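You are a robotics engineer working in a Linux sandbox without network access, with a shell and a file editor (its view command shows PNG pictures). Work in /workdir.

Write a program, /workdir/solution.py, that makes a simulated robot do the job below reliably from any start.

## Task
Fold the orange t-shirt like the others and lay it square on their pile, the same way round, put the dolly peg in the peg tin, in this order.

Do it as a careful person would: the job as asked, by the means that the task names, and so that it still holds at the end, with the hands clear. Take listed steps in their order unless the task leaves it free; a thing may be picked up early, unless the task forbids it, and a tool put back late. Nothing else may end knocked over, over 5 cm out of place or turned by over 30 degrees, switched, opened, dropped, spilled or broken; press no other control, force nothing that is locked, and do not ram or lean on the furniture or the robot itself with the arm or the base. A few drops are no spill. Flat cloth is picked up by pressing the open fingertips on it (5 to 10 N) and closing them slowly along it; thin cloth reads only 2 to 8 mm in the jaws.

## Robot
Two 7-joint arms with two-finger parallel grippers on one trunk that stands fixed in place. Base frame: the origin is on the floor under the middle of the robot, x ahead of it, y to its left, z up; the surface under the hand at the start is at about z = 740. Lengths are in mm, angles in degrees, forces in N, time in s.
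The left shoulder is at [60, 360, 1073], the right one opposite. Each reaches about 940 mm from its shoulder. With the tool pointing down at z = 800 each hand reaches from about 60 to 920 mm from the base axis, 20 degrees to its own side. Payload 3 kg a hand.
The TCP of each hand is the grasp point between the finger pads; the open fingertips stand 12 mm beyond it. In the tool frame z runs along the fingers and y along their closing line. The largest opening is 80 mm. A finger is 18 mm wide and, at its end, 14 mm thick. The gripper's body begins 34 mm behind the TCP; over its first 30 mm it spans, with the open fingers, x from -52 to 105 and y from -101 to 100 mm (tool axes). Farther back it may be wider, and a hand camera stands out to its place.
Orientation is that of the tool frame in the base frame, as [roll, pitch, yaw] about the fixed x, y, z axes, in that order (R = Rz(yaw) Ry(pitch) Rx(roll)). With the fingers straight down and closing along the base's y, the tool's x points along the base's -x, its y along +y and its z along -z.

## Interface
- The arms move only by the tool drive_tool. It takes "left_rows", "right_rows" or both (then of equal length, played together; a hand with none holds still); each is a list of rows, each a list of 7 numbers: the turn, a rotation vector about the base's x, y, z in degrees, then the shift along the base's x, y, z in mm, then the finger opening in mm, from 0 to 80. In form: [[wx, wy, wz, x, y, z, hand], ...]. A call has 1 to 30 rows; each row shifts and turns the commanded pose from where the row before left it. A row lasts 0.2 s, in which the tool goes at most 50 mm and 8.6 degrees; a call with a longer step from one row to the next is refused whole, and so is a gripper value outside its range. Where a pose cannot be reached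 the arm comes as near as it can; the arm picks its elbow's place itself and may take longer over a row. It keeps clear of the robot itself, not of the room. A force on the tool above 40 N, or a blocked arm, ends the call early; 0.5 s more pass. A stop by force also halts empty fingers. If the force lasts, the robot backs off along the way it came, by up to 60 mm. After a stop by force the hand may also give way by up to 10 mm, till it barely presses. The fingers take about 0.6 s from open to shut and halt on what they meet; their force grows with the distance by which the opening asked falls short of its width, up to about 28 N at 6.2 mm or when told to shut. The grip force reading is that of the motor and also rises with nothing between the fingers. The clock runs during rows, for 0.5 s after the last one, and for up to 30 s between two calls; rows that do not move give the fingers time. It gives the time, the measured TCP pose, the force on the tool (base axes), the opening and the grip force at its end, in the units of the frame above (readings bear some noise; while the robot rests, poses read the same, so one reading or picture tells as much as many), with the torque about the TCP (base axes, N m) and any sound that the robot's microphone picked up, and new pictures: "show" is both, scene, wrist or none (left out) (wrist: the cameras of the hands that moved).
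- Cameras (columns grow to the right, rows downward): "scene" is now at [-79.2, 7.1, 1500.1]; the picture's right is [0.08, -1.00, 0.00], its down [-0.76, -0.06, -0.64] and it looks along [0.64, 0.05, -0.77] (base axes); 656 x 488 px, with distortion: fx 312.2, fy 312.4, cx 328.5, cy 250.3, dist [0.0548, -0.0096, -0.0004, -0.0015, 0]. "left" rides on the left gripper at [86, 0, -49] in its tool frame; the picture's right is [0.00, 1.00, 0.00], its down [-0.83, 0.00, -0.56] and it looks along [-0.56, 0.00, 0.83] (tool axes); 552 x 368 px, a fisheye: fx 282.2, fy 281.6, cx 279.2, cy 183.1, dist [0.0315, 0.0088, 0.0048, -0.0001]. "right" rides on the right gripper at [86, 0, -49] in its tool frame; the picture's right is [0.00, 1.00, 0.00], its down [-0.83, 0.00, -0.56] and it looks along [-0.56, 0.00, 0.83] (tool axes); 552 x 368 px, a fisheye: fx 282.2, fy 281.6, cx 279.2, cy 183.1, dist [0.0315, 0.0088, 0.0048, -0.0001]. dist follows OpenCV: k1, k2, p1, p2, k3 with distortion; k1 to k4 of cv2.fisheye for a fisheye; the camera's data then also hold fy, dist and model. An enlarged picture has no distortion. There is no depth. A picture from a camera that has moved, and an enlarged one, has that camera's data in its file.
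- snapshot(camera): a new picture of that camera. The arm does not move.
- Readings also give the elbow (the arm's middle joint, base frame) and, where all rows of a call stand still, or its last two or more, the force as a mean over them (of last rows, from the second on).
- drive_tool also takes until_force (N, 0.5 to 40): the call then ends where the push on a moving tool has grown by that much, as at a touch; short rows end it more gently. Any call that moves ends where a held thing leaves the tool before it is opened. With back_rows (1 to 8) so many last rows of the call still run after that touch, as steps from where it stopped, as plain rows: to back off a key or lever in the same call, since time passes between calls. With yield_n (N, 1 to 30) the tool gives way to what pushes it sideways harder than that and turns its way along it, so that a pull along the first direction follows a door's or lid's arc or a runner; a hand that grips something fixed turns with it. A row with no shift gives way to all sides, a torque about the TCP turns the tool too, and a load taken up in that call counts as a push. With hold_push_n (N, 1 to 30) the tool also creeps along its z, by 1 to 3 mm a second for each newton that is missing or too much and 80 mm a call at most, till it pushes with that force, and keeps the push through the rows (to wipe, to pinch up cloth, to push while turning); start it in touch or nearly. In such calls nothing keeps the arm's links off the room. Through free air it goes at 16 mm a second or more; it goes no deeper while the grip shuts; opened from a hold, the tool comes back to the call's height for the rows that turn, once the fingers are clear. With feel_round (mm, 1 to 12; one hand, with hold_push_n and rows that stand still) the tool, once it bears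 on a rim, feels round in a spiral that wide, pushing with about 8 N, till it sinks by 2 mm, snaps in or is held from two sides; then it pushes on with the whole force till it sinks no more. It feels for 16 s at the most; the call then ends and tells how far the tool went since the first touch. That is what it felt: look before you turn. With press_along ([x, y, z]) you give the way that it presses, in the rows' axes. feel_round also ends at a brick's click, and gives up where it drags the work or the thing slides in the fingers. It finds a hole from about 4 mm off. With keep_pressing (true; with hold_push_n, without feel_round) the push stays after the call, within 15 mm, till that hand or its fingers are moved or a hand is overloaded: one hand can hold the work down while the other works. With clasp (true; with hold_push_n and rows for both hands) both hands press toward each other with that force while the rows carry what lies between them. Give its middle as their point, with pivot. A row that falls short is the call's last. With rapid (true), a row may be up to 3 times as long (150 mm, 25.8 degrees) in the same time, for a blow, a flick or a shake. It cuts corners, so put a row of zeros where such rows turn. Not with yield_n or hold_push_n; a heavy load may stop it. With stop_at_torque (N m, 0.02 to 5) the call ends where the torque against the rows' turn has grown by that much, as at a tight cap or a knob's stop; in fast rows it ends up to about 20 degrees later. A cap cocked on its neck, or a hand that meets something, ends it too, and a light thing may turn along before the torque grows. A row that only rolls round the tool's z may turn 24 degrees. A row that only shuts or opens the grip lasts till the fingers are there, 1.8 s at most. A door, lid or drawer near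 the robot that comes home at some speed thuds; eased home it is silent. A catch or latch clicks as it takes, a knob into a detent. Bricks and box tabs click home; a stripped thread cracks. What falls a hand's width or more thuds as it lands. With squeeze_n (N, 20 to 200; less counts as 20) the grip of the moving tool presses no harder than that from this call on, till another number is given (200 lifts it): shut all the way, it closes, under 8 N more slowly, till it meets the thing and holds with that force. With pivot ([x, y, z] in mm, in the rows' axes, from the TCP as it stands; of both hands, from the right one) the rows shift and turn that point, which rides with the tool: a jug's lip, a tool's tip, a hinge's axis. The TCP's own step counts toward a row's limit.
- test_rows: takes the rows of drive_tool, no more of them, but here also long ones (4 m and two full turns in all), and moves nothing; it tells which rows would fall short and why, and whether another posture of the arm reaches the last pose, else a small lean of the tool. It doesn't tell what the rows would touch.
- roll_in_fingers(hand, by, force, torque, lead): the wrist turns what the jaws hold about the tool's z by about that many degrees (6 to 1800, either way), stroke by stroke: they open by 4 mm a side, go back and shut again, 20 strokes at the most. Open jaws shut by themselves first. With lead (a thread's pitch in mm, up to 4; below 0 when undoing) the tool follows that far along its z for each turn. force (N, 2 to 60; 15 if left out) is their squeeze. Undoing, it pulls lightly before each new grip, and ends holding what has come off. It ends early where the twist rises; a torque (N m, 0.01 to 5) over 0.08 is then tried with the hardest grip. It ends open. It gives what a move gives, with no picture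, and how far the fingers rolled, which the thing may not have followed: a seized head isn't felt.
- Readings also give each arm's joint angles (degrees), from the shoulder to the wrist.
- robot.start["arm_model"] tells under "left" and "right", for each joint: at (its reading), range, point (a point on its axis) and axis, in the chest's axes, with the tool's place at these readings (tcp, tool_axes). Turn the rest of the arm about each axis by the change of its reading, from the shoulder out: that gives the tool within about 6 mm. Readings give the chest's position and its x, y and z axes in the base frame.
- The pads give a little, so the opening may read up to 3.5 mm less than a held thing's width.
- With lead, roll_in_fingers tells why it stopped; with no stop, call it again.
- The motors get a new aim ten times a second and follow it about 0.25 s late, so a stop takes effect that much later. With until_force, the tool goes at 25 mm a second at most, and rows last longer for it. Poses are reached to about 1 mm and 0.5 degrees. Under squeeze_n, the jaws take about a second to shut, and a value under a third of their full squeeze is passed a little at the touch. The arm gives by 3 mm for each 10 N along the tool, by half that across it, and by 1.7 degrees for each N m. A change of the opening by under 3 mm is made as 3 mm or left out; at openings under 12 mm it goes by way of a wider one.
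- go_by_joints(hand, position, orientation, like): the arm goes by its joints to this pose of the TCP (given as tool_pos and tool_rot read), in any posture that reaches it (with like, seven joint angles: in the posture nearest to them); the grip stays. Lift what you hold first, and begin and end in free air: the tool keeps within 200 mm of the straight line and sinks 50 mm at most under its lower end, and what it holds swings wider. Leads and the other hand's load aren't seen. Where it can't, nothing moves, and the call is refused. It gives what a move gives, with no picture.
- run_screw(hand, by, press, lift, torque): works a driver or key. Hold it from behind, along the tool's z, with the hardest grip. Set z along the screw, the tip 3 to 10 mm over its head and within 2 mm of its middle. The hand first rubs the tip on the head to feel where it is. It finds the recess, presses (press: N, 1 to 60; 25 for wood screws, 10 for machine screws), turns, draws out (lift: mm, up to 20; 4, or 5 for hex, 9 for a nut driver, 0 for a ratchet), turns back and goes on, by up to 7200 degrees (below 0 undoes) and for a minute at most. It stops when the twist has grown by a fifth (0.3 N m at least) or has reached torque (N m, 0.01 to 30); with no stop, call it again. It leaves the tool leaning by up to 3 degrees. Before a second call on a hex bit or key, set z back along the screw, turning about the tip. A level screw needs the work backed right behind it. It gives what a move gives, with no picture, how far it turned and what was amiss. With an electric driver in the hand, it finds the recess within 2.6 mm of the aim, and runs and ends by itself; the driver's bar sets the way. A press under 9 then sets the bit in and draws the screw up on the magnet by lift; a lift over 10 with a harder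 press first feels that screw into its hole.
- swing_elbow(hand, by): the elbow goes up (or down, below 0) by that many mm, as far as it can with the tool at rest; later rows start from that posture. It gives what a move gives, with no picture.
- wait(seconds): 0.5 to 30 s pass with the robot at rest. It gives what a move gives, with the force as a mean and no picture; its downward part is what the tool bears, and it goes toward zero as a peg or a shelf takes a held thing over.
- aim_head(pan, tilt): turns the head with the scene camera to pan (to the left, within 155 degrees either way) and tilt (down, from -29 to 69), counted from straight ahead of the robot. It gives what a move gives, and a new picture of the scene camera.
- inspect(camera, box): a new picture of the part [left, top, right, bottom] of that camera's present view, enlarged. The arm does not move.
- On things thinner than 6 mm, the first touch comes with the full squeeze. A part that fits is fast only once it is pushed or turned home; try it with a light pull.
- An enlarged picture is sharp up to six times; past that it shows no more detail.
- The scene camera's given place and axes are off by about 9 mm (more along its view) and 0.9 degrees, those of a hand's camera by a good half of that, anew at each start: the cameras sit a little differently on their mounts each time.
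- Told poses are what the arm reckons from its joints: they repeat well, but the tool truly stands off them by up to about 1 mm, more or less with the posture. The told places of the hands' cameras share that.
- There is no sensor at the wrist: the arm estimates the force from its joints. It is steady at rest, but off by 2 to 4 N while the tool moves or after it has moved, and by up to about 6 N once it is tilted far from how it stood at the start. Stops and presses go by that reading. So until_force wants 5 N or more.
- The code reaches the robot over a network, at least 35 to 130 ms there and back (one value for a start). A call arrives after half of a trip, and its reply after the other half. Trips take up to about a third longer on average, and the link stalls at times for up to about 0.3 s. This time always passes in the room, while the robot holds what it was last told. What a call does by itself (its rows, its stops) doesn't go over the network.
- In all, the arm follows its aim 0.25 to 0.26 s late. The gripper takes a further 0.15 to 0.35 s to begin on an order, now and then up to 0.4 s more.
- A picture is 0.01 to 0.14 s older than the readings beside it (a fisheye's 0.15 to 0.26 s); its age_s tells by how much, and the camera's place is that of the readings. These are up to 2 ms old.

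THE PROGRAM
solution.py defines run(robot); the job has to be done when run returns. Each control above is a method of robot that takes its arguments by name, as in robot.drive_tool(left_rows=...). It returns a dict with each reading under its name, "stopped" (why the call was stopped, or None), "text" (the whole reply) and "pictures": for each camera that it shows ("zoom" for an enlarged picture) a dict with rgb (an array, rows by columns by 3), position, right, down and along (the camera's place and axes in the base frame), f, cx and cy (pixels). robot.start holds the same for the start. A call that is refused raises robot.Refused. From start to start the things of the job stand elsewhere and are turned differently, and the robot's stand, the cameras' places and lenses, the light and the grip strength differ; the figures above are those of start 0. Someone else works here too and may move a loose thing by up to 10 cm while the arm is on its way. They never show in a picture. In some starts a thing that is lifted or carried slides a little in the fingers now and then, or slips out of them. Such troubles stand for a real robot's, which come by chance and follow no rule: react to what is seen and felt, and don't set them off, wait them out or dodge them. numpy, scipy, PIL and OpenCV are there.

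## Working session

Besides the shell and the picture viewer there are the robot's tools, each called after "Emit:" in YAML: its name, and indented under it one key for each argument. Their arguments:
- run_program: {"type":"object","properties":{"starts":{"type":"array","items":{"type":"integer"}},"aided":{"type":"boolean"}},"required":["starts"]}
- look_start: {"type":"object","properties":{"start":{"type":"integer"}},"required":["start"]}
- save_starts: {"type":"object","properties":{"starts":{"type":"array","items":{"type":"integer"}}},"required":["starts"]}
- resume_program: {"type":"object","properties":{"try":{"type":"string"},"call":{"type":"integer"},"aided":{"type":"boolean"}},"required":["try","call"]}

Start 0 reads:
t: 0.0
left_tool_pos: [414.4, 407.0, 1049.3]
left_tool_rot: [-180.0, 0.0, 180.0]
left_contact_force: [0.0, 0.0, 0.0]
left_ft_torque: [0.0, 0.0, 0.0]
left_opening: 80.0
left_gripper_force: 0.1
left_joint angles: [-8.0, -32.8, 0.4, 153.8, 0.3, 59.0, -7.8]
left_elbow: [-41.0, 345.3, 1383.0]
right_tool_pos: [406.5, -54.1, 1100.0]
right_tool_rot: [-180.0, 0.0, -180.0]
right_contact_force: [0.0, 0.0, 0.0]
right_ft_torque: [0.0, 0.0, 0.0]
right_opening: 80.0
right_gripper_force: 0.1
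right_joint angles: [32.3, -16.1, 8.4, 131.7, 2.6, 64.3, 39.3]
right_elbow: [45.9, -355.1, 1399.0]
chest position: [-0.1, 0.1, 1073.0]
chest axes: [[1.0, 0.0, 0.0], [0.0, 1.0, 0.0], [0.0, 0.0, 1.0]]
head pan, tilt: [4.8, 50.1]
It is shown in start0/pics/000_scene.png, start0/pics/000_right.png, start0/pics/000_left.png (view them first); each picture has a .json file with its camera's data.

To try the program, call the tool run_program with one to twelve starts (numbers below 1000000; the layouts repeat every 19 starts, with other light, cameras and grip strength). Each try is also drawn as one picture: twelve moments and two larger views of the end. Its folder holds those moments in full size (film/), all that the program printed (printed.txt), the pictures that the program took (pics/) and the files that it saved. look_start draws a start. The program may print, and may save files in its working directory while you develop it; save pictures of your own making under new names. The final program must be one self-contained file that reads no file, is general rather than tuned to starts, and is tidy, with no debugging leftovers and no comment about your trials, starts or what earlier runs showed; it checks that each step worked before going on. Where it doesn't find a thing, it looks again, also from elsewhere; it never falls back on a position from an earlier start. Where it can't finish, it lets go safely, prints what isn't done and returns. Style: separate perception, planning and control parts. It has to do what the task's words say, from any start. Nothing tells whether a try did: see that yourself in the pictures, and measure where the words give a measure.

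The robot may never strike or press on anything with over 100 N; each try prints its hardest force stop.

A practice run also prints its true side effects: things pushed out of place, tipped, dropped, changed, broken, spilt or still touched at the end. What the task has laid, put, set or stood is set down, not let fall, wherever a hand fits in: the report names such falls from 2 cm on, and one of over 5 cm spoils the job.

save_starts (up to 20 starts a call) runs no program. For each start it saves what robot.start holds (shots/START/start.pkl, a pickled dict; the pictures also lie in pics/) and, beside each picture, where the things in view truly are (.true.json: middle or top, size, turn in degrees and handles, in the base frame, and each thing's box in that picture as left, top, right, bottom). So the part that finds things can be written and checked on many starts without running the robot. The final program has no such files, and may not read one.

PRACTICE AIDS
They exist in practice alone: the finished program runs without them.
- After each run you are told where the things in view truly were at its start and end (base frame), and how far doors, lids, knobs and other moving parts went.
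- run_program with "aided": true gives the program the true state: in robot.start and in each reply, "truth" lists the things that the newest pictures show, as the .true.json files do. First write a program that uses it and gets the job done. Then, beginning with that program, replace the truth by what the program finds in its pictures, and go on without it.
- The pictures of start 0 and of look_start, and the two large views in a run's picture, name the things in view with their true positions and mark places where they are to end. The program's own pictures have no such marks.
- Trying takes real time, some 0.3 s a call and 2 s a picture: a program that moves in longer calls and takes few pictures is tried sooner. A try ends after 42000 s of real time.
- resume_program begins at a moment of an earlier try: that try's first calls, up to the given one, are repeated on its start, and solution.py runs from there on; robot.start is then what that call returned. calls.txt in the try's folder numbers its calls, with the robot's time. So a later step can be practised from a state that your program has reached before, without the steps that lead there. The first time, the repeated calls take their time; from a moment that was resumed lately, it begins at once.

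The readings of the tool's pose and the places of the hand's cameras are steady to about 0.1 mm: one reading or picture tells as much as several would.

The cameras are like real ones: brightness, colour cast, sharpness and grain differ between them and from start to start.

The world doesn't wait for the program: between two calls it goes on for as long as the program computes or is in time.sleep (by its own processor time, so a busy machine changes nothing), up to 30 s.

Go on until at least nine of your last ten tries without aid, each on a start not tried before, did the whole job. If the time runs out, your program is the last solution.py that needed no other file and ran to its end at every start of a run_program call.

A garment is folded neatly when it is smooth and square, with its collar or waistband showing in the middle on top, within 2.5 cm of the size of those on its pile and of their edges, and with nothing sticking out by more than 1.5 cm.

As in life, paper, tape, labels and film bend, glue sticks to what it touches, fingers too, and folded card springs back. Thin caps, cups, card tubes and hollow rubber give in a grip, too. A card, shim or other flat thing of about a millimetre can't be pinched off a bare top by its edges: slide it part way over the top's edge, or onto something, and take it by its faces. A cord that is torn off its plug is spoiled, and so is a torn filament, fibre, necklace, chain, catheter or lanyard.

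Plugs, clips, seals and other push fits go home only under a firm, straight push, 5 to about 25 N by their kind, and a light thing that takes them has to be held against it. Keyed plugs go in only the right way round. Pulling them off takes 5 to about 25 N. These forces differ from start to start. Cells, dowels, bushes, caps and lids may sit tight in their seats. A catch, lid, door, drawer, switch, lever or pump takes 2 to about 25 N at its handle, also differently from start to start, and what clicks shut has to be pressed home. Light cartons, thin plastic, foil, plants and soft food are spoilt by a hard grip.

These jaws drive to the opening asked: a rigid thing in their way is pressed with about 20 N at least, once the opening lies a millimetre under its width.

```bash
cd /workdir && ls -laR . | head -50 && cat start0/pics/*.json && nproc && free -g && python3 -c "import cv2, numpy, scipy; print(cv2.__version__, numpy.__version__, scipy.__version__)"
```

```text
.:
total 16
drwxr-xr-x  4 agent agent 4096 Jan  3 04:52 .
drwxr-xr-x 22 root  root  4096 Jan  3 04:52 ..
drwxr-xr-x  2 agent agent 4096 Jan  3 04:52 pics
drwxr-xr-x  3 agent agent 4096 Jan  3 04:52 start0

./pics:
total 8
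drwxr-xr-x 2 agent agent 4096 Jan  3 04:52 .
drwxr-xr-x 4 agent agent 4096 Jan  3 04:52 ..

./start0:
total 12
drwxr-xr-x 3 agent agent 4096 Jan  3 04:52 .
drwxr-xr-x 4 agent agent 4096 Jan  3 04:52 ..
drwxr-xr-x 2 agent agent 4096 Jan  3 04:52 pics

./start0/pics:
total 1020
drwxr-xr-x 2 agent agent   4096 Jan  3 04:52 .
drwxr-xr-x 3 agent agent   4096 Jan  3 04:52 ..
-rw-r--r-- 1 agent agent    269 Jan  1  1970 000_left.json
-rw-r--r-- 1 agent agent 275296 Jan  1  1970 000_left.png
-rw-r--r-- 1 agent agent    270 Jan  1  1970 000_right.json
-rw-r--r-- 1 agent agent 278098 Jan  1  1970 000_right.png
-rw-r--r-- 1 agent agent    274 Jan  1  1970 000_scene.json
-rw-r--r-- 1 agent agent 463293 Jan  1  1970 000_scene.png
{"position": [328.0, 405.5, 1098.6], "right": [-0.0009, 1.0, -0.001], "down": [0.8266, 0.0012, 0.5627], "along": [0.5627, -0.0003, -0.8266], "f": 282.2, "cx": 279.2, "cy": 183.1, "fy": 281.6, "dist": [0.0315, 0.0088, 0.0048, -0.0001], "model": "fisheye", "age_s": 0.23}{"position": [320.5, -53.2, 1149.5], "right": [-0.0013, 1.0, -0.001], "down": [0.8266, 0.0017, 0.5627], "along": [0.5627, -0.0002, -0.8266], "f": 282.2, "cx": 279.2, "cy": 183.1, "fy": 281.6, "dist": [0.0315, 0.0088, 0.0048, -0.0001], "model": "fisheye", "age_s": 0.199}{"position": [-79.2, 7.1, 1500.1], "right": [0.0833, -0.9965, 0.0], "down": [-0.7646, -0.0639, -0.6414], "along": [0.6391, 0.0534, -0.7672], "f": 312.2, "cx": 328.5, "cy": 250.3, "fy": 312.4, "dist": [0.0548, -0.0096, -0.0004, -0.0015, 0], "model": "radial", "age_s": 0.094}2
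               total        used        free      shared  buff/cache   available
Mem:               3           0           3           0           0           3
Swap:              0           0           0
4.12.0 2.3.5 1.16.1
```

View /workdir/start0/pics/000_scene.png

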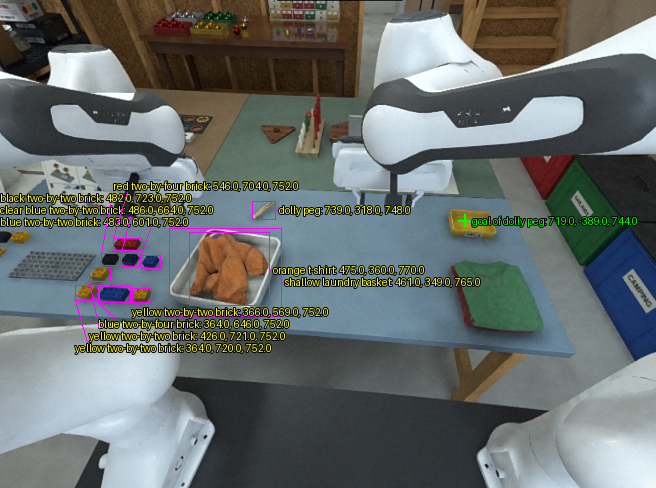

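View /workdir/start0/pics/000_right.png

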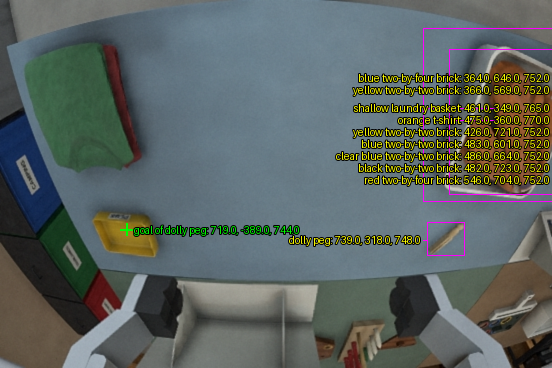

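View /workdir/start0/pics/000_left.png

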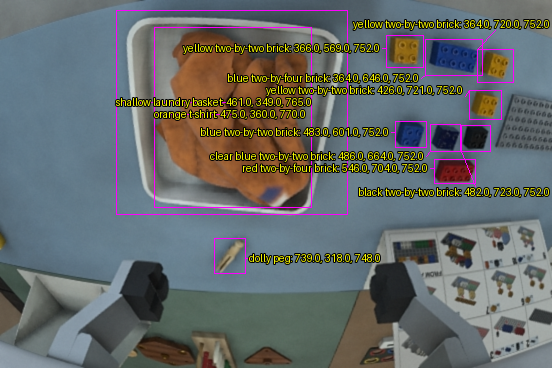

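Emit:
save_starts:
  starts: [0,1,2,3,4,5,6,7,8,9,10,11,12,13,14,15,16,17,18]

```text
shots/0: start.pkl, pics/000_scene.true.json, pics/000_right.true.json, pics/000_left.true.json
shots/1: start.pkl, pics/000_scene.true.json, pics/000_right.true.json, pics/000_left.true.json
shots/2: start.pkl, pics/000_scene.true.json, pics/000_right.true.json, pics/000_left.true.json
shots/3: start.pkl, pics/000_scene.true.json, pics/000_right.true.json, pics/000_left.true.json
shots/4: start.pkl, pics/000_scene.true.json, pics/000_right.true.json, pics/000_left.true.json
shots/5: start.pkl, pics/000_scene.true.json, pics/000_right.true.json, pics/000_left.true.json
shots/6: start.pkl, pics/000_scene.true.json, pics/000_right.true.json, pics/000_left.true.json
shots/7: start.pkl, pics/000_scene.true.json, pics/000_right.true.json, pics/000_left.true.json
shots/8: start.pkl, pics/000_scene.true.json, pics/000_right.true.json, pics/000_left.true.json
shots/9: start.pkl, pics/000_scene.true.json, pics/000_right.true.json, pics/000_left.true.json
shots/10: start.pkl, pics/000_scene.true.json, pics/000_right.true.json, pics/000_left.true.json
shots/11: start.pkl, pics/000_scene.true.json, pics/000_right.true.json, pics/000_left.true.json
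shots/12: start.pkl, pics/000_scene.true.json, pics/000_right.true.json, pics/000_left.true.json
shots/13: start.pkl, pics/000_scene.true.json, pics/000_right.true.json, pics/000_left.true.json
shots/14: start.pkl, pics/000_scene.true.json, pics/000_right.true.json, pics/000_left.true.json
shots/15: start.pkl, pics/000_scene.true.json, pics/000_right.true.json, pics/000_left.true.json
shots/16: start.pkl, pics/000_scene.true.json, pics/000_right.true.json, pics/000_left.true.json
shots/17: start.pkl, pics/000_scene.true.json, pics/000_right.true.json, pics/000_left.true.json
shots/18: start.pkl, pics/000_scene.true.json, pics/000_right.true.json, pics/000_left.true.json
```

Emit:
look_start:
  start: 1

```text
t: 0.0
left_tool_pos: [553.4, 352.2, 1078.3]
left_tool_rot: [180.0, -0.1, -180.0]
left_contact_force: [0.0, 0.0, 0.0]
left_ft_torque: [0.0, 0.0, 0.0]
left_opening: 79.9
left_gripper_force: 0.0
left_joint angles: [3.2, -9.4, -2.2, 128.2, -0.4, 61.3, 1.2]
left_elbow: [90.0, 362.1, 1398.0]
right_tool_pos: [614.3, -122.8, 1096.4]
right_tool_rot: [179.9, 0.0, 179.8]
right_contact_force: [0.0, 0.0, 0.0]
right_ft_torque: [0.0, 0.0, 0.0]
right_opening: 79.9
right_gripper_force: 0.1
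right_joint angles: [18.7, 8.5, 4.7, 103.9, -0.7, 67.6, 23.8]
right_elbow: [179.0, -311.9, 1373.1]
chest position: [0.1, -0.0, 1072.8]
chest axes: [[1.0, 0.0, 0.0], [0.0, 1.0, 0.0], [0.0, 0.0, 1.0]]
head pan, tilt: [-1.5, 51.5]
pictures: runs/002_start1/pics/000_scene.png, runs/002_start1/pics/000_right.png, runs/002_start1/pics/000_left.png
```

```bash
cd /workdir && cat shots/0/pics/000_scene.true.json; echo; python3 -c "
import pickle
d=pickle.load(open('shots/0/start.pkl','rb'))
for k,v in d.items():
    if k=='pictures':
        for c,p in v.items(): print(c,{a:(b.shape if a=='rgb' else b) for a,b in p.items()})
    else: print(k,v)
"
python3 -c "
import cv2,numpy as np
for g in range(0,19,4):
    ims=[cv2.imread(f'shots/{i}/pics/000_scene.png') if i<19 else np.zeros((488,656,3),np.uint8) for i in range(g,g+4)]
    for i,im in enumerate(ims): cv2.putText(im,str(g+i),(10,470),0,1,(0,0,255),2)
    cv2.imwrite(f'pics/m{g}.png',np.vstack([np.hstack(ims[:2]),np.hstack(ims[2:])]))
"; pip list 2>/dev/null; which gcc g++ clang cc
```

```text
{"time_s": 0.0, "things": [{"name": "orange t-shirt", "centre": [475.0, 360.0, 770.0], "corners": [[351.0, 296.0, 749.0], [512.0, 257.0, 750.0], [579.0, 419.0, 781.0], [380.0, 442.0, 754.0]], "top_z": 818.0, "own_corners": [[449.0, 379.0, 746.0], [436.0, 357.0, 746.0], [477.0, 269.0, 745.0], [394.0, 445.0, 745.0]], "lies_open": 0.25, "neck": [497.0, 403.0, 745.0], "box": [189, 232, 269, 305]}, {"name": "dolly peg", "centre": [739.0, 318.0, 748.0], "size": [100.0, 16.0, 16.0], "yaw": -33.0, "tilt": 0, "foot_top_z": [740.0, 756.0], "box": [252, 201, 275, 219]}, {"name": "peg tin", "top": [719.0, -389.0, 744.0], "size": [124.0, 94.0], "yaw": -93.0}, {"name": "shallow laundry basket", "centre": [461.0, 349.0, 765.0], "size": [235.0, 245.0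, 50.0], "yaw": -97.0, "tilt": 0, "foot_top_z": [740.0, 790.0], "box": [169, 228, 281, 316]}, {"name": "yellow two-by-two brick", "centre": [366.0, 569.0, 752.0], "size": [32.0, 32.0, 23.0], "yaw": 94.0, "tilt": 0, "foot_top_z": [740.0, 763.0], "box": [132, 288, 151, 302]}, {"name": "blue two-by-two brick", "centre": [483.0, 601.0, 752.0], "size": [32.0, 32.0, 23.0], "yaw": 87.0, "tilt": 0, "foot_top_z": [740.0, 763.0], "box": [141, 255, 160, 268]}, {"name": "blue two-by-four brick", "centre": [364.0, 646.0, 752.0], "size": [64.0, 32.0, 23.0], "yaw": -91.0, "tilt": 0, "foot_top_z": [740.0, 763.0], "box": [98, 286, 130, 302]}, {"name": "clear blue two-by-two brick", "centre": [486.0, 664.0, 752.0], "size": [32.0, 32.0, 23.0], "yaw": -94.0, "tilt": 0, "foot_top_z": [740.0, 763.0], "box": [121, 253, 140, 266]}, {"name": "yellow two-by-two brick", "centre": [426.0, 721.0, 752.0], "size": [32.0, 32.0, 23.0], "yaw": -92.0, "tilt": 0, "foot_top_z": [740.0, 763.0], "box": [89, 267, 110, 281]}, {"name": "yellow two-by-two brick", "centre": [364.0, 720.0, 752.0], "size": [32.0, 32.0, 23.0], "yaw": 86.0, "tilt": 0, "foot_top_z": [740.0, 763.0], "box": [75, 285, 99, 300]}, {"name": "black two-by-two brick", "centre": [482.0, 723.0, 752.0], "size": [32.0, 32.0, 23.0], "yaw": 94.0, "tilt": 0, "foot_top_z": [740.0, 763.0], "box": [101, 253, 119, 265]}, {"name": "red two-by-four brick", "centre": [546.0, 704.0, 752.0], "size": [64.0, 32.0, 23.0], "yaw": 91.0, "tilt": 0, "foot_top_z": [740.0, 763.0], "box": [113, 238, 141, 250]}]}
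stopped None
text t: 0.0
left_tool_pos: [414.4, 407.0, 1049.3]
left_tool_rot: [-180.0, 0.0, 180.0]
left_contact_force: [0.0, 0.0, 0.0]
left_ft_torque: [0.0, 0.0, 0.0]
left_opening: 80.0
left_gripper_force: 0.1
left_joint angles: [-8.0, -32.8, 0.4, 153.8, 0.3, 59.0, -7.8]
left_elbow: [-41.0, 345.3, 1383.0]
right_tool_pos: [406.5, -54.1, 1100.0]
right_tool_rot: [-180.0, 0.0, -180.0]
right_contact_force: [0.0, 0.0, 0.0]
right_ft_torque: [0.0, 0.0, 0.0]
right_opening: 80.0
right_gripper_force: 0.1
right_joint angles: [32.3, -16.1, 8.4, 131.7, 2.6, 64.3, 39.3]
right_elbow: [45.9, -355.1, 1399.0]
chest position: [-0.1, 0.1, 1073.0]
chest axes: [[1.0, 0.0, 0.0], [0.0, 1.0, 0.0], [0.0, 0.0, 1.0]]
head pan, tilt: [4.8, 50.1]
t 0.0
left_tool_pos [414.4, 407.0, 1049.3]
left_tool_rot [-180.0, 0.0, 180.0]
left_contact_force [0.0, 0.0, 0.0]
left_ft_torque [0.0, 0.0, 0.0]
left_opening 80.0
left_gripper_force 0.1
left_joint angles [-8.0, -32.8, 0.4, 153.8, 0.3, 59.0, -7.8]
left_elbow [-41.0, 345.3, 1383.0]
right_tool_pos [406.5, -54.1, 1100.0]
right_tool_rot [-180.0, 0.0, -180.0]
right_contact_force [0.0, 0.0, 0.0]
right_ft_torque [0.0, 0.0, 0.0]
right_opening 80.0
right_gripper_force 0.1
right_joint angles [32.3, -16.1, 8.4, 131.7, 2.6, 64.3, 39.3]
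right_elbow [45.9, -355.1, 1399.0]
chest position [-0.1, 0.1, 1073.0]
chest axes [[1.0, 0.0, 0.0], [0.0, 1.0, 0.0], [0.0, 0.0, 1.0]]
head pan, tilt [4.8, 50.1]
scene {'position': array([ -79.2,    7.1, 1500.1]), 'right': array([ 0.0833, -0.9965,  0.    ]), 'down': array([-0.7646, -0.0639, -0.6414]), 'along': array([ 0.6391,  0.0534, -0.7672]), 'f': 312.2, 'cx': 328.5, 'cy': 250.3, 'fy': 312.4, 'dist': array([ 0.0548, -0.0096, -0.0004, -0.0015,  0.    ]), 'model': 'radial', 'age_s': 0.094, 'rgb': (488, 656, 3)}
right {'position': array([ 320.5,  -53.2, 1149.5]), 'right': array([-0.0013,  1.    , -0.001 ]), 'down': array([0.8266, 0.0017, 0.5627]), 'along': array([ 5.627e-01, -2.000e-04, -8.266e-01]), 'f': 282.2, 'cx': 279.2, 'cy': 183.1, 'fy': 281.6, 'dist': array([ 0.0315,  0.0088,  0.0048, -0.0001]), 'model': 'fisheye', 'age_s': 0.199, 'rgb': (368, 552, 3)}
left {'position': array([ 328. ,  405.5, 1098.6]), 'right': array([-9.e-04,  1.e+00, -1.e-03]), 'down': array([0.8266, 0.0012, 0.5627]), 'along': array([ 5.627e-01, -3.000e-04, -8.266e-01]), 'f': 282.2, 'cx': 279.2, 'cy': 183.1, 'fy': 281.6, 'dist': array([ 0.0315,  0.0088,  0.0048, -0.0001]), 'model': 'fisheye', 'age_s': 0.23, 'rgb': (368, 552, 3)}
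arm_model {'left': {'at': [-8.04, -32.84, 0.45, 153.84, 0.3, 59.01, -7.82], 'range': [[-164.0, 164.0], [-99.0, 99.0], [-164.0, 164.0], [6.0, 174.0], [-164.0, 164.0], [-33.0, 179.0], [-209.0, 119.0]], 'point': [[60.0, 360.0, 0.0], [60.0, 360.0, 0.0], [-109.7, 336.0, 265.5], [-41.0, 345.1, 310.2], [327.3, 395.2, 183.2], [327.3, 395.2, 183.2], [414.5, 407.1, 76.2]], 'axis': [[0.0, 0.0, -1.0], [-0.1398, 0.9902, 0.0], [0.537, 0.0758, -0.8402], [-0.1333, 0.9911, 0.0043], [-0.8492, -0.1164, 0.515], [-0.1359, 0.9907, -0.0002], [0.0001, 0.0002, 1.0]], 'slides': [False, False, False, False, False, False, False], 'tcp': [414.5, 407.1, -23.8], 'tool_axes': [[-1.0, 0.0001, 0.0001], [0.0001, 1.0, -0.0002], [-0.0001, -0.0002, -1.0]]}, 'right': {'at': [32.33, -16.12, 8.45, 131.69, 2.58, 64.29, 39.3], 'range': [[-164.0, 164.0], [-99.0, 99.0], [-164.0, 164.0], [6.0, 174.0], [-164.0, 164.0], [-33.0, 179.0], [-209.0, 119.0]], 'point': [[60.0, -360.0, 0.0], [60.0, -360.0, 0.0], [-14.2, -406.9, 303.6], [45.6, -354.8, 326.2], [338.5, -110.0, 233.9], [338.5, -110.0, 233.9], [406.6, -54.2, 126.9]], 'axis': [[0.0, 0.0, 1.0], [-0.5348, 0.845, 0.0], [-0.2347, -0.1485, 0.9607], [-0.6482, 0.7603, -0.0408], [0.697, 0.571, -0.4338], [-0.6338, 0.7735, -0.0002], [0.0001, -0.0001, -1.0]], 'slides': [False, False, False, False, False, False, False], 'tcp': [406.6, -54.2, 26.9], 'tool_axes': [[-1.0, -0.0004, -0.0001], [-0.0004, 1.0, -0.0001], [0.0001, -0.0001, -1.0]]}}which: no gcc in (/usr/local/sbin:/usr/local/bin:/usr/sbin:/usr/bin:/sbin:/bin)
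which: no g++ in (/usr/local/sbin:/usr/local/bin:/usr/sbin:/usr/bin:/sbin:/bin)
which: no clang in (/usr/local/sbin:/usr/local/bin:/usr/sbin:/usr/bin:/sbin:/bin)
which: no cc in (/usr/local/sbin:/usr/local/bin:/usr/sbin:/usr/bin:/sbin:/bin)
```

View /workdir/pics/m0.png

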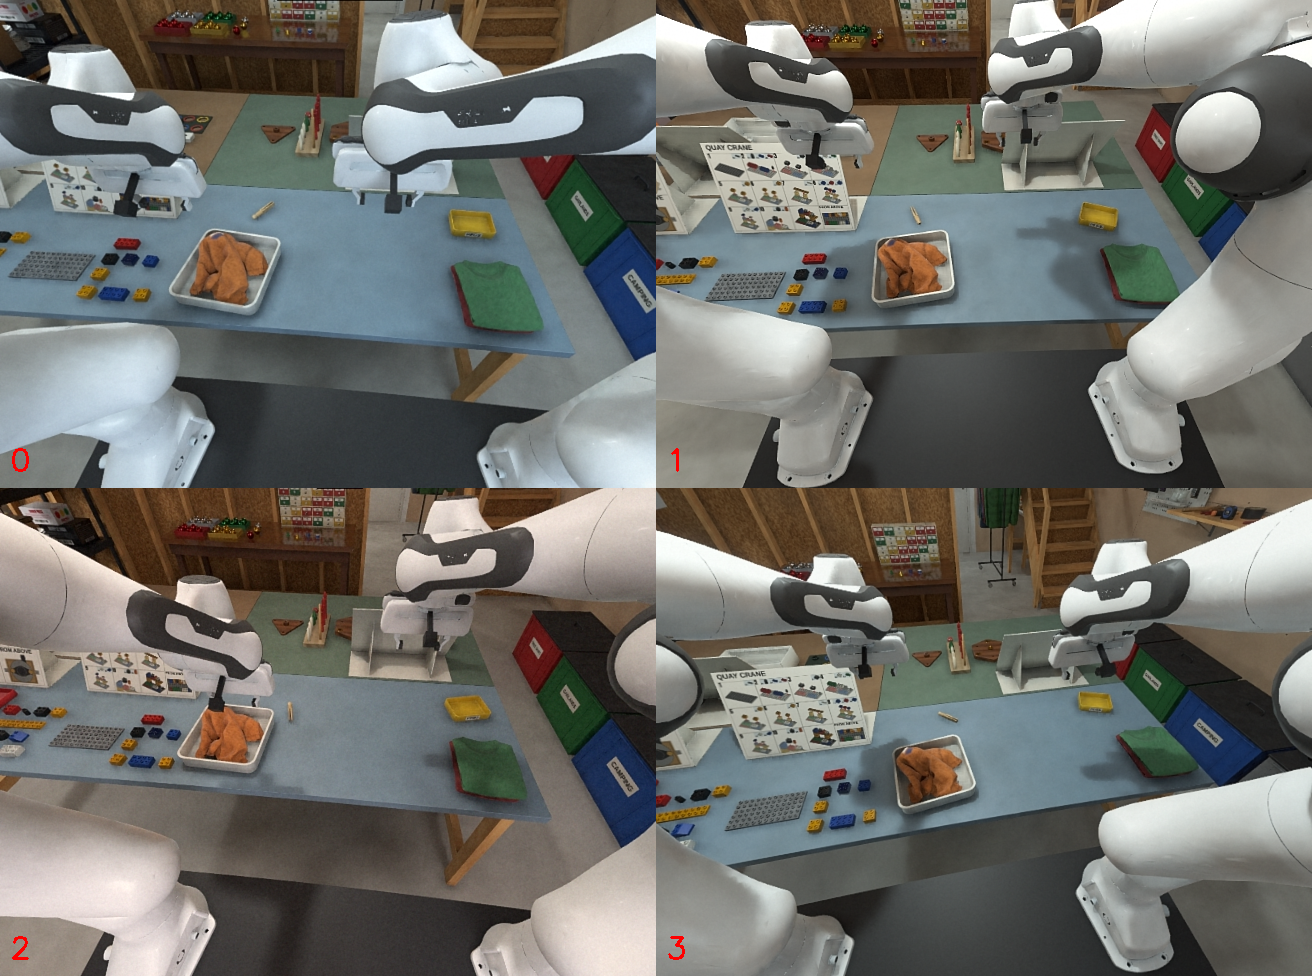

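View /workdir/pics/m4.png

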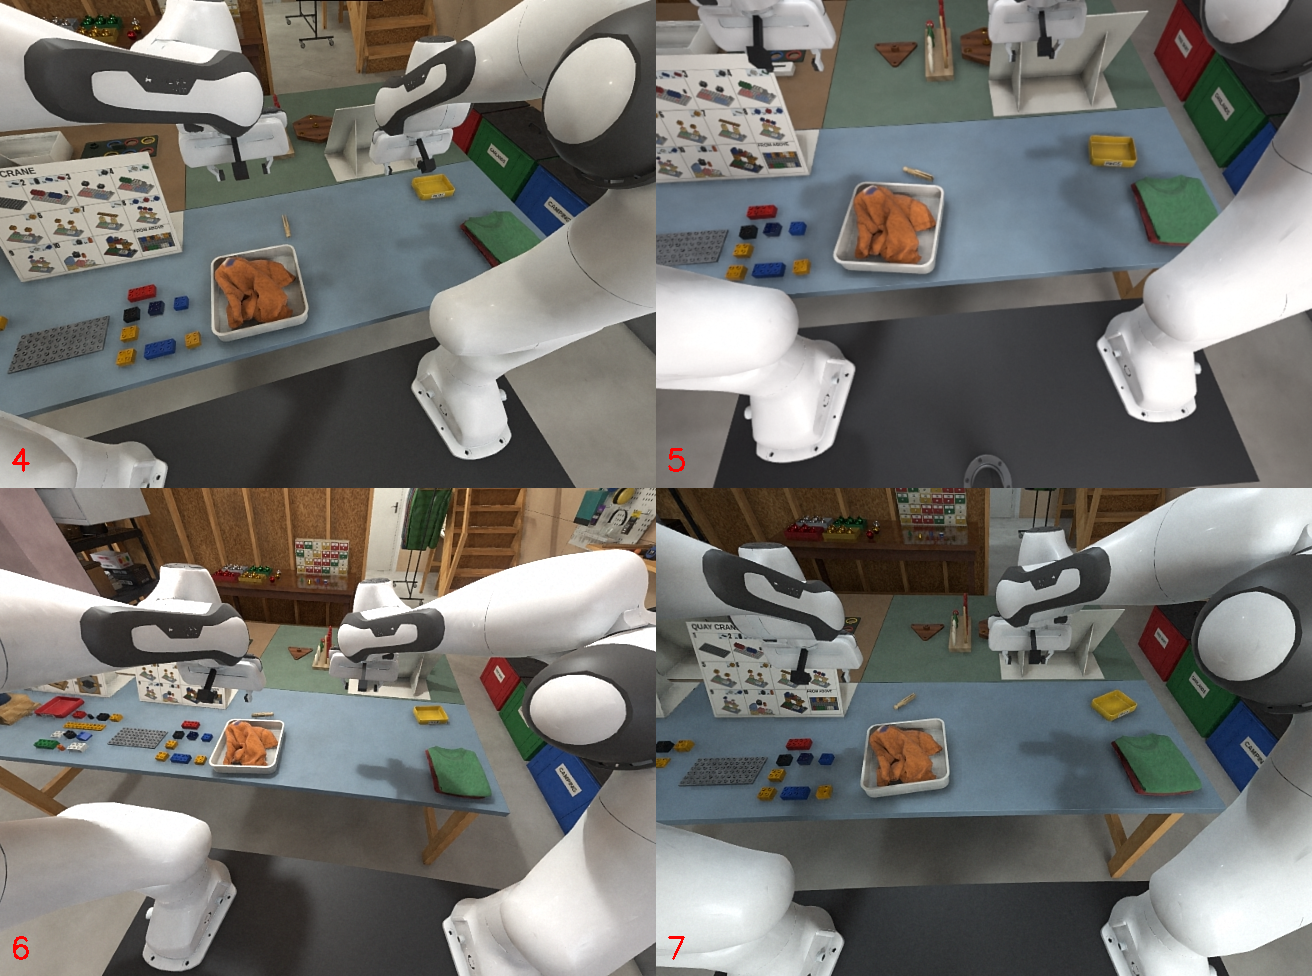

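```bash
cd /workdir && python3 -c "
import json,pickle
for i in range(19):
    T={}
    for c in ['scene','left','right']:
        for t in json.load(open(f'shots/{i}/pics/000_{c}.true.json'))['things']: T[t['name']]=t
    d=pickle.load(open(f'shots/{i}/start.pkl','rb'))
    s=T['orange t-shirt']
    print(i,'shirt',s['centre'],s['top_z'],s['own_corners'],s['neck'],s['lies_open'])
    p=T.get('dolly peg',{});t=T.get('peg tin',{});b=T['shallow laundry basket']
    print('   peg',p.get('centre'),p.get('yaw'),p.get('size'),'tin',t.get('top'),t.get('yaw'),t.get('size'),'bask',b['centre'],b['yaw'],b['size'],d['chest position'],[k for k in T if 'brick' not in k and k not in ('orange t-shirt','dolly peg','peg tin','shallow laundry basket')])
"
```

```text
0 shirt [475.0, 360.0, 770.0] 818.0 [[449.0, 379.0, 746.0], [436.0, 357.0, 746.0], [477.0, 269.0, 745.0], [394.0, 445.0, 745.0]] [497.0, 403.0, 745.0] 0.25
   peg [739.0, 318.0, 748.0] -33.0 [100.0, 16.0, 16.0] tin [719.0, -389.0, 744.0] -93.0 [124.0, 94.0] bask [461.0, 349.0, 765.0] -97.0 [235.0, 245.0, 50.0] [-0.1, 0.1, 1073.0] []
1 shirt [449.0, 224.0, 770.0] 818.0 [[419.0, 236.0, 746.0], [412.0, 211.0, 746.0], [474.0, 137.0, 745.0], [348.0, 285.0, 745.0]] [458.0, 272.0, 745.0] 0.24
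   peg [697.0, 242.0, 748.0] 25.0 [100.0, 16.0, 16.0] tin [655.0, -455.0, 744.0] -111.0 [124.0, 94.0] bask [438.0, 210.0, 765.0] -81.0 [235.0, 245.0, 50.0] [0.1, -0.0, 1072.8] ['leaflet']
2 shirt [596.0, 415.0, 770.0] 818.0 [[568.0, 432.0, 746.0], [556.0, 409.0, 746.0], [604.0, 325.0, 745.0], [508.0, 494.0, 745.0]] [614.0, 460.0, 745.0] 0.25
   peg [740.0, 235.0, 748.0] -168.0 [100.0, 16.0, 16.0] tin [815.0, -405.0, 744.0] -77.0 [124.0, 94.0] bask [582.0, 403.0, 765.0] -93.0 [235.0, 245.0, 50.0] [0.0, 0.2, 1073.0] ['folded green t-shirt', 'folded red t-shirt']
3 shirt [499.0, 87.0, 770.0] 818.0 [[468.0, 99.0, 746.0], [461.0, 74.0, 746.0], [523.0, 0.0, 745.0], [397.0, 148.0, 745.0]] [508.0, 134.0, 745.0] 0.25
   peg [774.0, 2.0, 748.0] -132.0 [100.0, 16.0, 16.0] tin [745.0, -639.0, 744.0] -110.0 [124.0, 94.0] bask [488.0, 73.0, 765.0] -82.0 [235.0, 245.0, 50.0] [-0.2, 0.0, 1073.2] ['leaflet']
4 shirt [424.0, 53.0, 770.0] 818.0 [[396.0, 70.0, 746.0], [385.0, 47.0, 746.0], [434.0, -37.0, 745.0], [335.0, 131.0, 745.0]] [441.0, 99.0, 745.0] 0.25
   peg [650.0, -79.0, 748.0] -1.0 [100.0, 16.0, 16.0] tin None -93.0 [130.0, 100.0, 30.0] bask [411.0, 41.0, 765.0] -91.0 [235.0, 245.0, 50.0] [0.1, -0.1, 1072.9] ['folded green t-shirt', 'folded red t-shirt']
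5 shirt [421.0, 205.0, 770.0] 818.0 [[396.0, 225.0, 746.0], [382.0, 204.0, 746.0], [420.0, 115.0, 745.0], [343.0, 293.0, 745.0]] [444.0, 248.0, 745.0] 0.24
   peg [602.0, 137.0, 748.0] -119.0 [100.0, 16.0, 16.0] tin None -100.0 [130.0, 100.0, 30.0] bask [407.0, 195.0, 765.0] -99.0 [235.0, 245.0, 50.0] [0.1, 0.0, 1073.0] ['leaflet']
6 shirt [565.0, 412.0, 770.0] 818.0 [[535.0, 426.0, 746.0], [527.0, 402.0, 746.0], [585.0, 324.0, 745.0], [468.0, 479.0, 745.0]] [577.0, 459.0, 745.0] 0.25
   peg [760.0, 419.0, 748.0] 105.0 [100.0, 16.0, 16.0] tin [856.0, -358.0, 744.0] -79.0 [124.0, 94.0] bask [553.0, 399.0, 765.0] -85.0 [235.0, 245.0, 50.0] [0.1, 0.2, 1073.1] []
7 shirt [542.0, 218.0, 770.0] 818.0 [[512.0, 230.0, 746.0], [504.0, 205.0, 746.0], [566.0, 131.0, 745.0], [441.0, 280.0, 745.0]] [552.0, 265.0, 745.0] 0.25
   peg [803.0, 255.0, 748.0] -41.0 [100.0, 16.0, 16.0] tin [763.0, -512.0, 744.0] -63.0 [124.0, 94.0] bask [531.0, 204.0, 765.0] -82.0 [235.0, 245.0, 50.0] [0.1, -0.3, 1072.9] ['leaflet']
8 shirt [494.0, 347.0, 770.0] 818.0 [[461.0, 349.0, 746.0], [462.0, 323.0, 746.0], [545.0, 273.0, 745.0], [378.0, 373.0, 745.0]] [487.0, 395.0, 745.0] 0.25
   peg [754.0, 283.0, 748.0] -119.0 [100.0, 16.0, 16.0] tin [770.0, -360.0, 744.0] -61.0 [124.0, 94.0] bask [488.0, 330.0, 765.0] -63.0 [235.0, 245.0, 50.0] [-0.1, 0.1, 1073.2] []
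9 shirt [500.0, 490.0, 770.0] 818.0 [[467.0, 490.0, 746.0], [469.0, 464.0, 746.0], [553.0, 417.0, 745.0], [383.0, 512.0, 745.0]] [492.0, 537.0, 745.0] 0.25
   peg [718.0, 358.0, 748.0] 101.0 [100.0, 16.0, 16.0] tin None -54.0 [130.0, 100.0, 30.0] bask [494.0, 472.0, 765.0] -61.0 [235.0, 245.0, 50.0] [0.0, -0.1, 1073.0] ['leaflet', 'folded green t-shirt']
10 shirt [567.0, 354.0, 770.0] 818.0 [[537.0, 368.0, 746.0], [529.0, 343.0, 746.0], [588.0, 266.0, 745.0], [469.0, 420.0, 745.0]] [578.0, 401.0, 745.0] 0.25
   peg [760.0, 307.0, 748.0] 47.0 [100.0, 16.0, 16.0] tin [864.0, -400.0, 744.0] -108.0 [124.0, 94.0] bask [555.0, 341.0, 765.0] -84.0 [235.0, 245.0, 50.0] [0.2, 0.0, 1073.1] ['folded green t-shirt', 'folded red t-shirt']
11 shirt [556.0, 470.0, 770.0] 818.0 [[532.0, 493.0, 746.0], [516.0, 472.0, 746.0], [545.0, 380.0, 745.0], [486.0, 565.0, 745.0]] [582.0, 510.0, 745.0] 0.25
   peg [762.0, 455.0, 748.0] -142.0 [100.0, 16.0, 16.0] tin None -90.0 [130.0, 100.0, 30.0] bask [540.0, 461.0, 765.0] -104.0 [235.0, 245.0, 50.0] [0.1, 0.0, 1073.2] ['leaflet']
12 shirt [469.0, 449.0, 770.0] 818.0 [[437.0, 456.0, 746.0], [434.0, 430.0, 746.0], [508.0, 367.0, 745.0], [359.0, 492.0, 745.0]] [470.0, 497.0, 745.0] 0.25
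   peg [714.0, 369.0, 748.0] -75.0 [100.0, 16.0, 16.0] tin [672.0, -351.0, 744.0] -73.0 [124.0, 94.0] bask [460.0, 433.0, 765.0] -72.0 [235.0, 245.0, 50.0] [-0.2, -0.0, 1072.9] ['leaflet']
13 shirt [420.0, 314.0, 770.0] 818.0 [[390.0, 328.0, 746.0], [382.0, 303.0, 746.0], [440.0, 226.0, 745.0], [322.0, 381.0, 745.0]] [432.0, 361.0, 745.0] 0.25
   peg [608.0, 197.0, 748.0] 19.0 [100.0, 16.0, 16.0] tin [681.0, -466.0, 744.0] -74.0 [124.0, 94.0] bask [408.0, 301.0, 765.0] -85.0 [235.0, 245.0, 50.0] [-0.1, -0.0, 1073.0] []
14 shirt [512.0, 417.0, 770.0] 818.0 [[483.0, 431.0, 746.0], [474.0, 407.0, 746.0], [530.0, 328.0, 745.0], [417.0, 486.0, 745.0]] [525.0, 464.0, 745.0] 0.25
   peg [734.0, 360.0, 748.0] -137.0 [100.0, 16.0, 16.0] tin [705.0, -448.0, 744.0] -105.0 [124.0, 94.0] bask [500.0, 403.0, 765.0] -86.0 [235.0, 245.0, 50.0] [-0.1, 0.1, 1072.9] ['folded green t-shirt', 'folded red t-shirt']
15 shirt [542.0, 176.0, 770.0] 818.0 [[513.0, 193.0, 746.0], [503.0, 169.0, 746.0], [554.0, 87.0, 745.0], [450.0, 251.0, 745.0]] [558.0, 222.0, 745.0] 0.25
   peg [736.0, 169.0, 748.0] 68.0 [100.0, 16.0, 16.0] tin [693.0, -548.0, 744.0] -60.0 [124.0, 94.0] bask [529.0, 164.0, 765.0] -89.0 [235.0, 245.0, 50.0] [-0.1, -0.2, 1073.0] []
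16 shirt [451.0, 109.0, 770.0] 818.0 [[434.0, 137.0, 746.0], [413.0, 121.0, 746.0], [419.0, 25.0, 745.0], [406.0, 219.0, 745.0]] [487.0, 142.0, 745.0] 0.25
   peg [722.0, 54.0, 748.0] -114.0 [100.0, 16.0, 16.0] tin [653.0, -534.0, 744.0] -114.0 [124.0, 94.0] bask [434.0, 104.0, 765.0] -118.0 [235.0, 245.0, 50.0] [0.0, -0.1, 1073.1] []
17 shirt [417.0, 445.0, 770.0] 818.0 [[390.0, 463.0, 746.0], [378.0, 440.0, 746.0], [422.0, 355.0, 745.0], [331.0, 526.0, 745.0]] [436.0, 489.0, 745.0] 0.25
   peg [681.0, 451.0, 748.0] -121.0 [100.0, 16.0, 16.0] tin None -60.0 [130.0, 100.0, 30.0] bask [403.0, 433.0, 765.0] -94.0 [235.0, 245.0, 50.0] [-0.1, 0.1, 1073.0] []
18 shirt [523.0, 339.0, 770.0] 818.0 [[494.0, 353.0, 746.0], [485.0, 329.0, 746.0], [540.0, 250.0, 745.0], [428.0, 409.0, 745.0]] [537.0, 385.0, 745.0] 0.25
   peg [700.0, 282.0, 748.0] -138.0 [100.0, 16.0, 16.0] tin [784.0, -487.0, 744.0] -111.0 [124.0, 94.0] bask [511.0, 325.0, 765.0] -87.0 [235.0, 245.0, 50.0] [-0.2, -0.0, 1073.2] []
```

```bash
cd /workdir && python3 -c "
import json,pickle
for i in [2,4,9,10,14]:
    T={}
    for c in ['scene','left','right']:
        for t in json.load(open(f'shots/{i}/pics/000_{c}.true.json'))['things']: T[t['name']]=t
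    for k in T:
        if 'folded' in k or 'tin' in k or 'leaf' in k: print(i,T[k])
for i in range(19):
    d=pickle.load(open(f'shots/{i}/start.pkl','rb'))
    print(i,d['head pan, tilt'],[(c,p['rgb'].shape,p['f'],p['model']) for c,p in d['pictures'].items()],d['pictures']['scene']['position'],d['left_tool_pos'],d['right_tool_pos'], d['pictures']['left']['position']-d['left_tool_pos'],d['pictures']['left']['along'])
"
```

```text
2 {'name': 'peg tin', 'top': [815.0, -405.0, 744.0], 'size': [124.0, 94.0], 'yaw': -77.0}
2 {'name': 'folded green t-shirt', 'centre': [545.0, -406.0, 771.0], 'size': [189.0, 229.0, 21.0], 'yaw': -93.0, 'tilt': 0, 'foot_top_z': [761.0, 782.0], 'box': [9, -75, 181, 113]}
2 {'name': 'folded red t-shirt', 'centre': [555.0, -405.0, 750.0], 'size': [189.0, 229.0, 21.0], 'yaw': -95.0, 'tilt': 0, 'foot_top_z': [738.0, 762.0], 'box': [88, -60, 185, 101]}
4 {'name': 'peg tin', 'centre': [698.0, -649.0, 755.0], 'size': [130.0, 100.0, 30.0], 'yaw': -93.0, 'tilt': 0, 'foot_top_z': [740.0, 770.0], 'box': [76, 180, 168, 245]}
4 {'name': 'folded green t-shirt', 'centre': [401.0, -739.0, 771.0], 'size': [189.0, 229.0, 21.0], 'yaw': -87.0, 'tilt': 0, 'foot_top_z': [761.0, 782.0], 'box': [-59, -119, 130, 128]}
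4 {'name': 'folded red t-shirt', 'centre': [412.0, -734.0, 750.0], 'size': [189.0, 229.0, 21.0], 'yaw': -89.0, 'tilt': 0, 'foot_top_z': [738.0, 762.0], 'box': [-15, -104, 134, 117]}
9 {'name': 'peg tin', 'centre': [659.0, -276.0, 755.0], 'size': [130.0, 100.0, 30.0], 'yaw': -54.0, 'tilt': 0, 'foot_top_z': [740.0, 770.0], 'box': [18, 60, 121, 179]}
9 {'name': 'leaflet', 'centre': [936.0, -75.0, 873.0], 'size': [420.0, 193.0, 265.0], 'yaw': 90.0, 'tilt': 0, 'foot_top_z': [740.0, 1005.0], 'box': [100, 219, 404, 393]}
9 {'name': 'folded green t-shirt', 'centre': [393.0, -287.0, 771.0], 'size': [189.0, 229.0, 21.0], 'yaw': -91.0, 'tilt': 0, 'foot_top_z': [761.0, 782.0], 'box': [-44, -134, 119, 43]}
10 {'name': 'peg tin', 'top': [864.0, -400.0, 744.0], 'size': [124.0, 94.0], 'yaw': -108.0}
10 {'name': 'folded green t-shirt', 'centre': [540.0, -413.0, 771.0], 'size': [189.0, 229.0, 21.0], 'yaw': -89.0, 'tilt': 0, 'foot_top_z': [761.0, 782.0], 'box': [-40, -91, 160, 129]}
10 {'name': 'folded red t-shirt', 'centre': [550.0, -409.0, 750.0], 'size': [189.0, 229.0, 21.0], 'yaw': -91.0, 'tilt': 0, 'foot_top_z': [738.0, 762.0], 'box': [57, -77, 165, 111]}
14 {'name': 'peg tin', 'top': [705.0, -448.0, 744.0], 'size': [124.0, 94.0], 'yaw': -105.0}
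14 {'name': 'folded green t-shirt', 'centre': [443.0, -421.0, 771.0], 'size': [189.0, 229.0, 21.0], 'yaw': -87.0, 'tilt': 0, 'foot_top_z': [761.0, 782.0], 'box': [-15, -54, 156, 135]}
14 {'name': 'folded red t-shirt', 'centre': [454.0, -415.0, 750.0], 'size': [189.0, 229.0, 21.0], 'yaw': -90.0, 'tilt': 0, 'foot_top_z': [738.0, 762.0], 'box': [71, -44, 162, 121]}
0 [4.8, 50.1] [('scene', (488, 656, 3), 312.2, 'radial'), ('right', (368, 552, 3), 282.2, 'fisheye'), ('left', (368, 552, 3), 282.2, 'fisheye')] [ -79.2    7.1 1500.1] [414.4, 407.0, 1049.3] [406.5, -54.1, 1100.0] [-86.4  -1.5  49.3] [ 5.627e-01 -3.000e-04 -8.266e-01]
1 [-1.5, 51.5] [('scene', (488, 656, 3), 278.2, 'radial'), ('right', (368, 552, 3), 282.2, 'fisheye'), ('left', (368, 552, 3), 282.2, 'fisheye')] [ -79.4   -2.2 1496.8] [553.4, 352.2, 1078.3] [614.3, -122.8, 1096.4] [-86.2  -1.4  49.3] [ 5.616e-01 -1.000e-04 -8.274e-01]
2 [6.3, 46.8] [('scene', (488, 656, 3), 303.9, 'radial'), ('right', (368, 552, 3), 282.2, 'fisheye'), ('left', (368, 552, 3), 282.2, 'fisheye')] [ -75.9    9.7 1505.2] [489.1, 297.2, 1007.4] [637.6, -143.8, 1101.6] [-86.4  -1.3  49.6] [ 0.563  -0.001  -0.8264]
3 [-9.9, 48.3] [('scene', (488, 656, 3), 264.1, 'radial'), ('right', (368, 552, 3), 282.2, 'fisheye'), ('left', (368, 552, 3), 282.2, 'fisheye')] [ -78.2  -15.1 1502.9] [643.3, 182.3, 1066.0] [492.7, -379.6, 1098.5] [-86.1  -1.1  49.8] [ 5.612e-01 -8.000e-04 -8.276e-01]
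4 [-16.3, 51.3] [('scene', (488, 656, 3), 306.5, 'radial'), ('right', (368, 552, 3), 282.2, 'fisheye'), ('left', (368, 552, 3), 282.2, 'fisheye')] [ -83.6  -23.5 1498.3] [485.0, 5.9, 1104.9] [519.0, -399.7, 1017.1] [-86.4  -1.3  49.5] [ 5.624e-01 -5.000e-04 -8.270e-01]
5 [-5.5, 60.3] [('scene', (488, 656, 3), 324.9, 'radial'), ('right', (368, 552, 3), 282.2, 'fisheye'), ('left', (368, 552, 3), 282.2, 'fisheye')] [ -91.6   -7.  1486.2] [582.8, 318.1, 1092.3] [658.4, -178.1, 1046.7] [-86.5  -1.5  49.4] [ 0.5634 -0.0011 -0.8262]
6 [7.8, 46.2] [('scene', (488, 656, 3), 244.8, 'radial'), ('right', (368, 552, 3), 282.2, 'fisheye'), ('left', (368, 552, 3), 282.2, 'fisheye')] [ -75.6   12.  1506.1] [431.4, 332.9, 1108.4] [587.3, -13.8, 1065.8] [-86.5  -1.6  49.2] [ 0.5617  0.     -0.8274]
7 [-2.0, 47.9] [('scene', (488, 656, 3), 302.8, 'radial'), ('right', (368, 552, 3), 282.2, 'fisheye'), ('left', (368, 552, 3), 282.2, 'fisheye')] [ -76.6   -3.  1503.5] [576.1, 365.7, 1024.9] [622.4, -142.5, 1046.3] [-86.2  -1.7  49.2] [ 5.612e-01 -1.000e-04 -8.277e-01]
8 [5.8, 49.1] [('scene', (488, 656, 3), 295.5, 'radial'), ('right', (368, 552, 3), 282.2, 'fisheye'), ('left', (368, 552, 3), 282.2, 'fisheye')] [ -78.2    8.7 1501.7] [434.4, 351.2, 1089.5] [409.3, -32.5, 1071.2] [-86.5  -1.3  49.2] [ 0.5636 -0.0014 -0.826 ]
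9 [10.7, 48.9] [('scene', (488, 656, 3), 311.1, 'radial'), ('right', (368, 552, 3), 282.2, 'fisheye'), ('left', (368, 552, 3), 282.2, 'fisheye')] [ -79.   16. 1502.] [424.8, 474.0, 1097.9] [631.9, 10.4, 1005.1] [-86.6  -1.5  49.3] [ 5.626e-01  8.000e-04 -8.267e-01]
10 [6.0, 46.9] [('scene', (488, 656, 3), 302.9, 'radial'), ('right', (368, 552, 3), 282.2, 'fisheye'), ('left', (368, 552, 3), 282.2, 'fisheye')] [ -76.     9.3 1505. ] [442.3, 351.5, 1081.1] [637.1, -128.5, 1039.9] [-86.2  -1.3  49.7] [ 0.5621  0.0011 -0.8271]
11 [13.6, 46.0] [('scene', (488, 656, 3), 319.3, 'radial'), ('right', (368, 552, 3), 282.2, 'fisheye'), ('left', (368, 552, 3), 282.2, 'fisheye')] [ -77.2   21.1 1506.4] [363.4, 459.5, 1032.8] [656.8, -12.7, 1060.7] [-86.5  -1.3  49.5] [ 5.625e-01 -2.000e-04 -8.268e-01]
12 [10.7, 48.7] [('scene', (488, 656, 3), 291.5, 'radial'), ('right', (368, 552, 3), 282.2, 'fisheye'), ('left', (368, 552, 3), 282.2, 'fisheye')] [ -78.9   16.  1502.2] [364.1, 405.6, 1094.0] [602.7, -30.5, 1065.2] [-86.5  -1.6  49.5] [ 5.629e-01 -7.000e-04 -8.266e-01]
13 [-3.5, 53.7] [('scene', (488, 656, 3), 258.9, 'radial'), ('right', (368, 552, 3), 282.2, 'fisheye'), ('left', (368, 552, 3), 282.2, 'fisheye')] [ -83.1   -5.  1495. ] [513.5, 367.7, 1065.0] [478.7, -79.0, 1062.7] [-86.4  -1.5  49.1] [ 0.5638  0.0022 -0.8259]
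14 [4.0, 48.9] [('scene', (488, 656, 3), 326.8, 'radial'), ('right', (368, 552, 3), 282.2, 'fisheye'), ('left', (368, 552, 3), 282.2, 'fisheye')] [ -77.9    6.  1501.9] [413.8, 308.6, 1104.1] [515.3, -116.4, 1071.2] [-86.4  -1.6  49.4] [ 5.614e-01  1.000e-04 -8.275e-01]
15 [-12.6, 39.4] [('scene', (488, 656, 3), 255.3, 'radial'), ('right', (368, 552, 3), 282.2, 'fisheye'), ('left', (368, 552, 3), 282.2, 'fisheye')] [ -71.   -20.9 1517. ] [506.6, 189.8, 1089.8] [495.4, -267.1, 1079.5] [-86.5  -1.7  49.3] [ 5.609e-01 -2.000e-04 -8.279e-01]
16 [-6.3, 51.5] [('scene', (488, 656, 3), 255.7, 'radial'), ('right', (368, 552, 3), 282.2, 'fisheye'), ('left', (368, 552, 3), 282.2, 'fisheye')] [ -80.9   -9.3 1498.2] [613.1, 172.9, 1036.7] [527.1, -220.7, 1093.6] [-86.2  -1.5  49.4] [ 5.621e-01 -7.000e-04 -8.271e-01]
17 [13.3, 49.6] [('scene', (488, 656, 3), 278.0, 'radial'), ('right', (368, 552, 3), 282.2, 'fisheye'), ('left', (368, 552, 3), 282.2, 'fisheye')] [ -80.7   19.7 1500.9] [412.0, 560.7, 1010.1] [525.5, 13.1, 1088.8] [-86.4  -1.2  49.3] [ 0.562  -0.002  -0.8272]
18 [4.5, 48.1] [('scene', (488, 656, 3), 264.5, 'radial'), ('right', (368, 552, 3), 282.2, 'fisheye'), ('left', (368, 552, 3), 282.2, 'fisheye')] [ -77.     6.9 1503.3] [522.6, 313.8, 1078.1] [653.8, -107.3, 1067.9] [-86.4  -1.3  49.6] [ 0.5603 -0.0026 -0.8283]
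```

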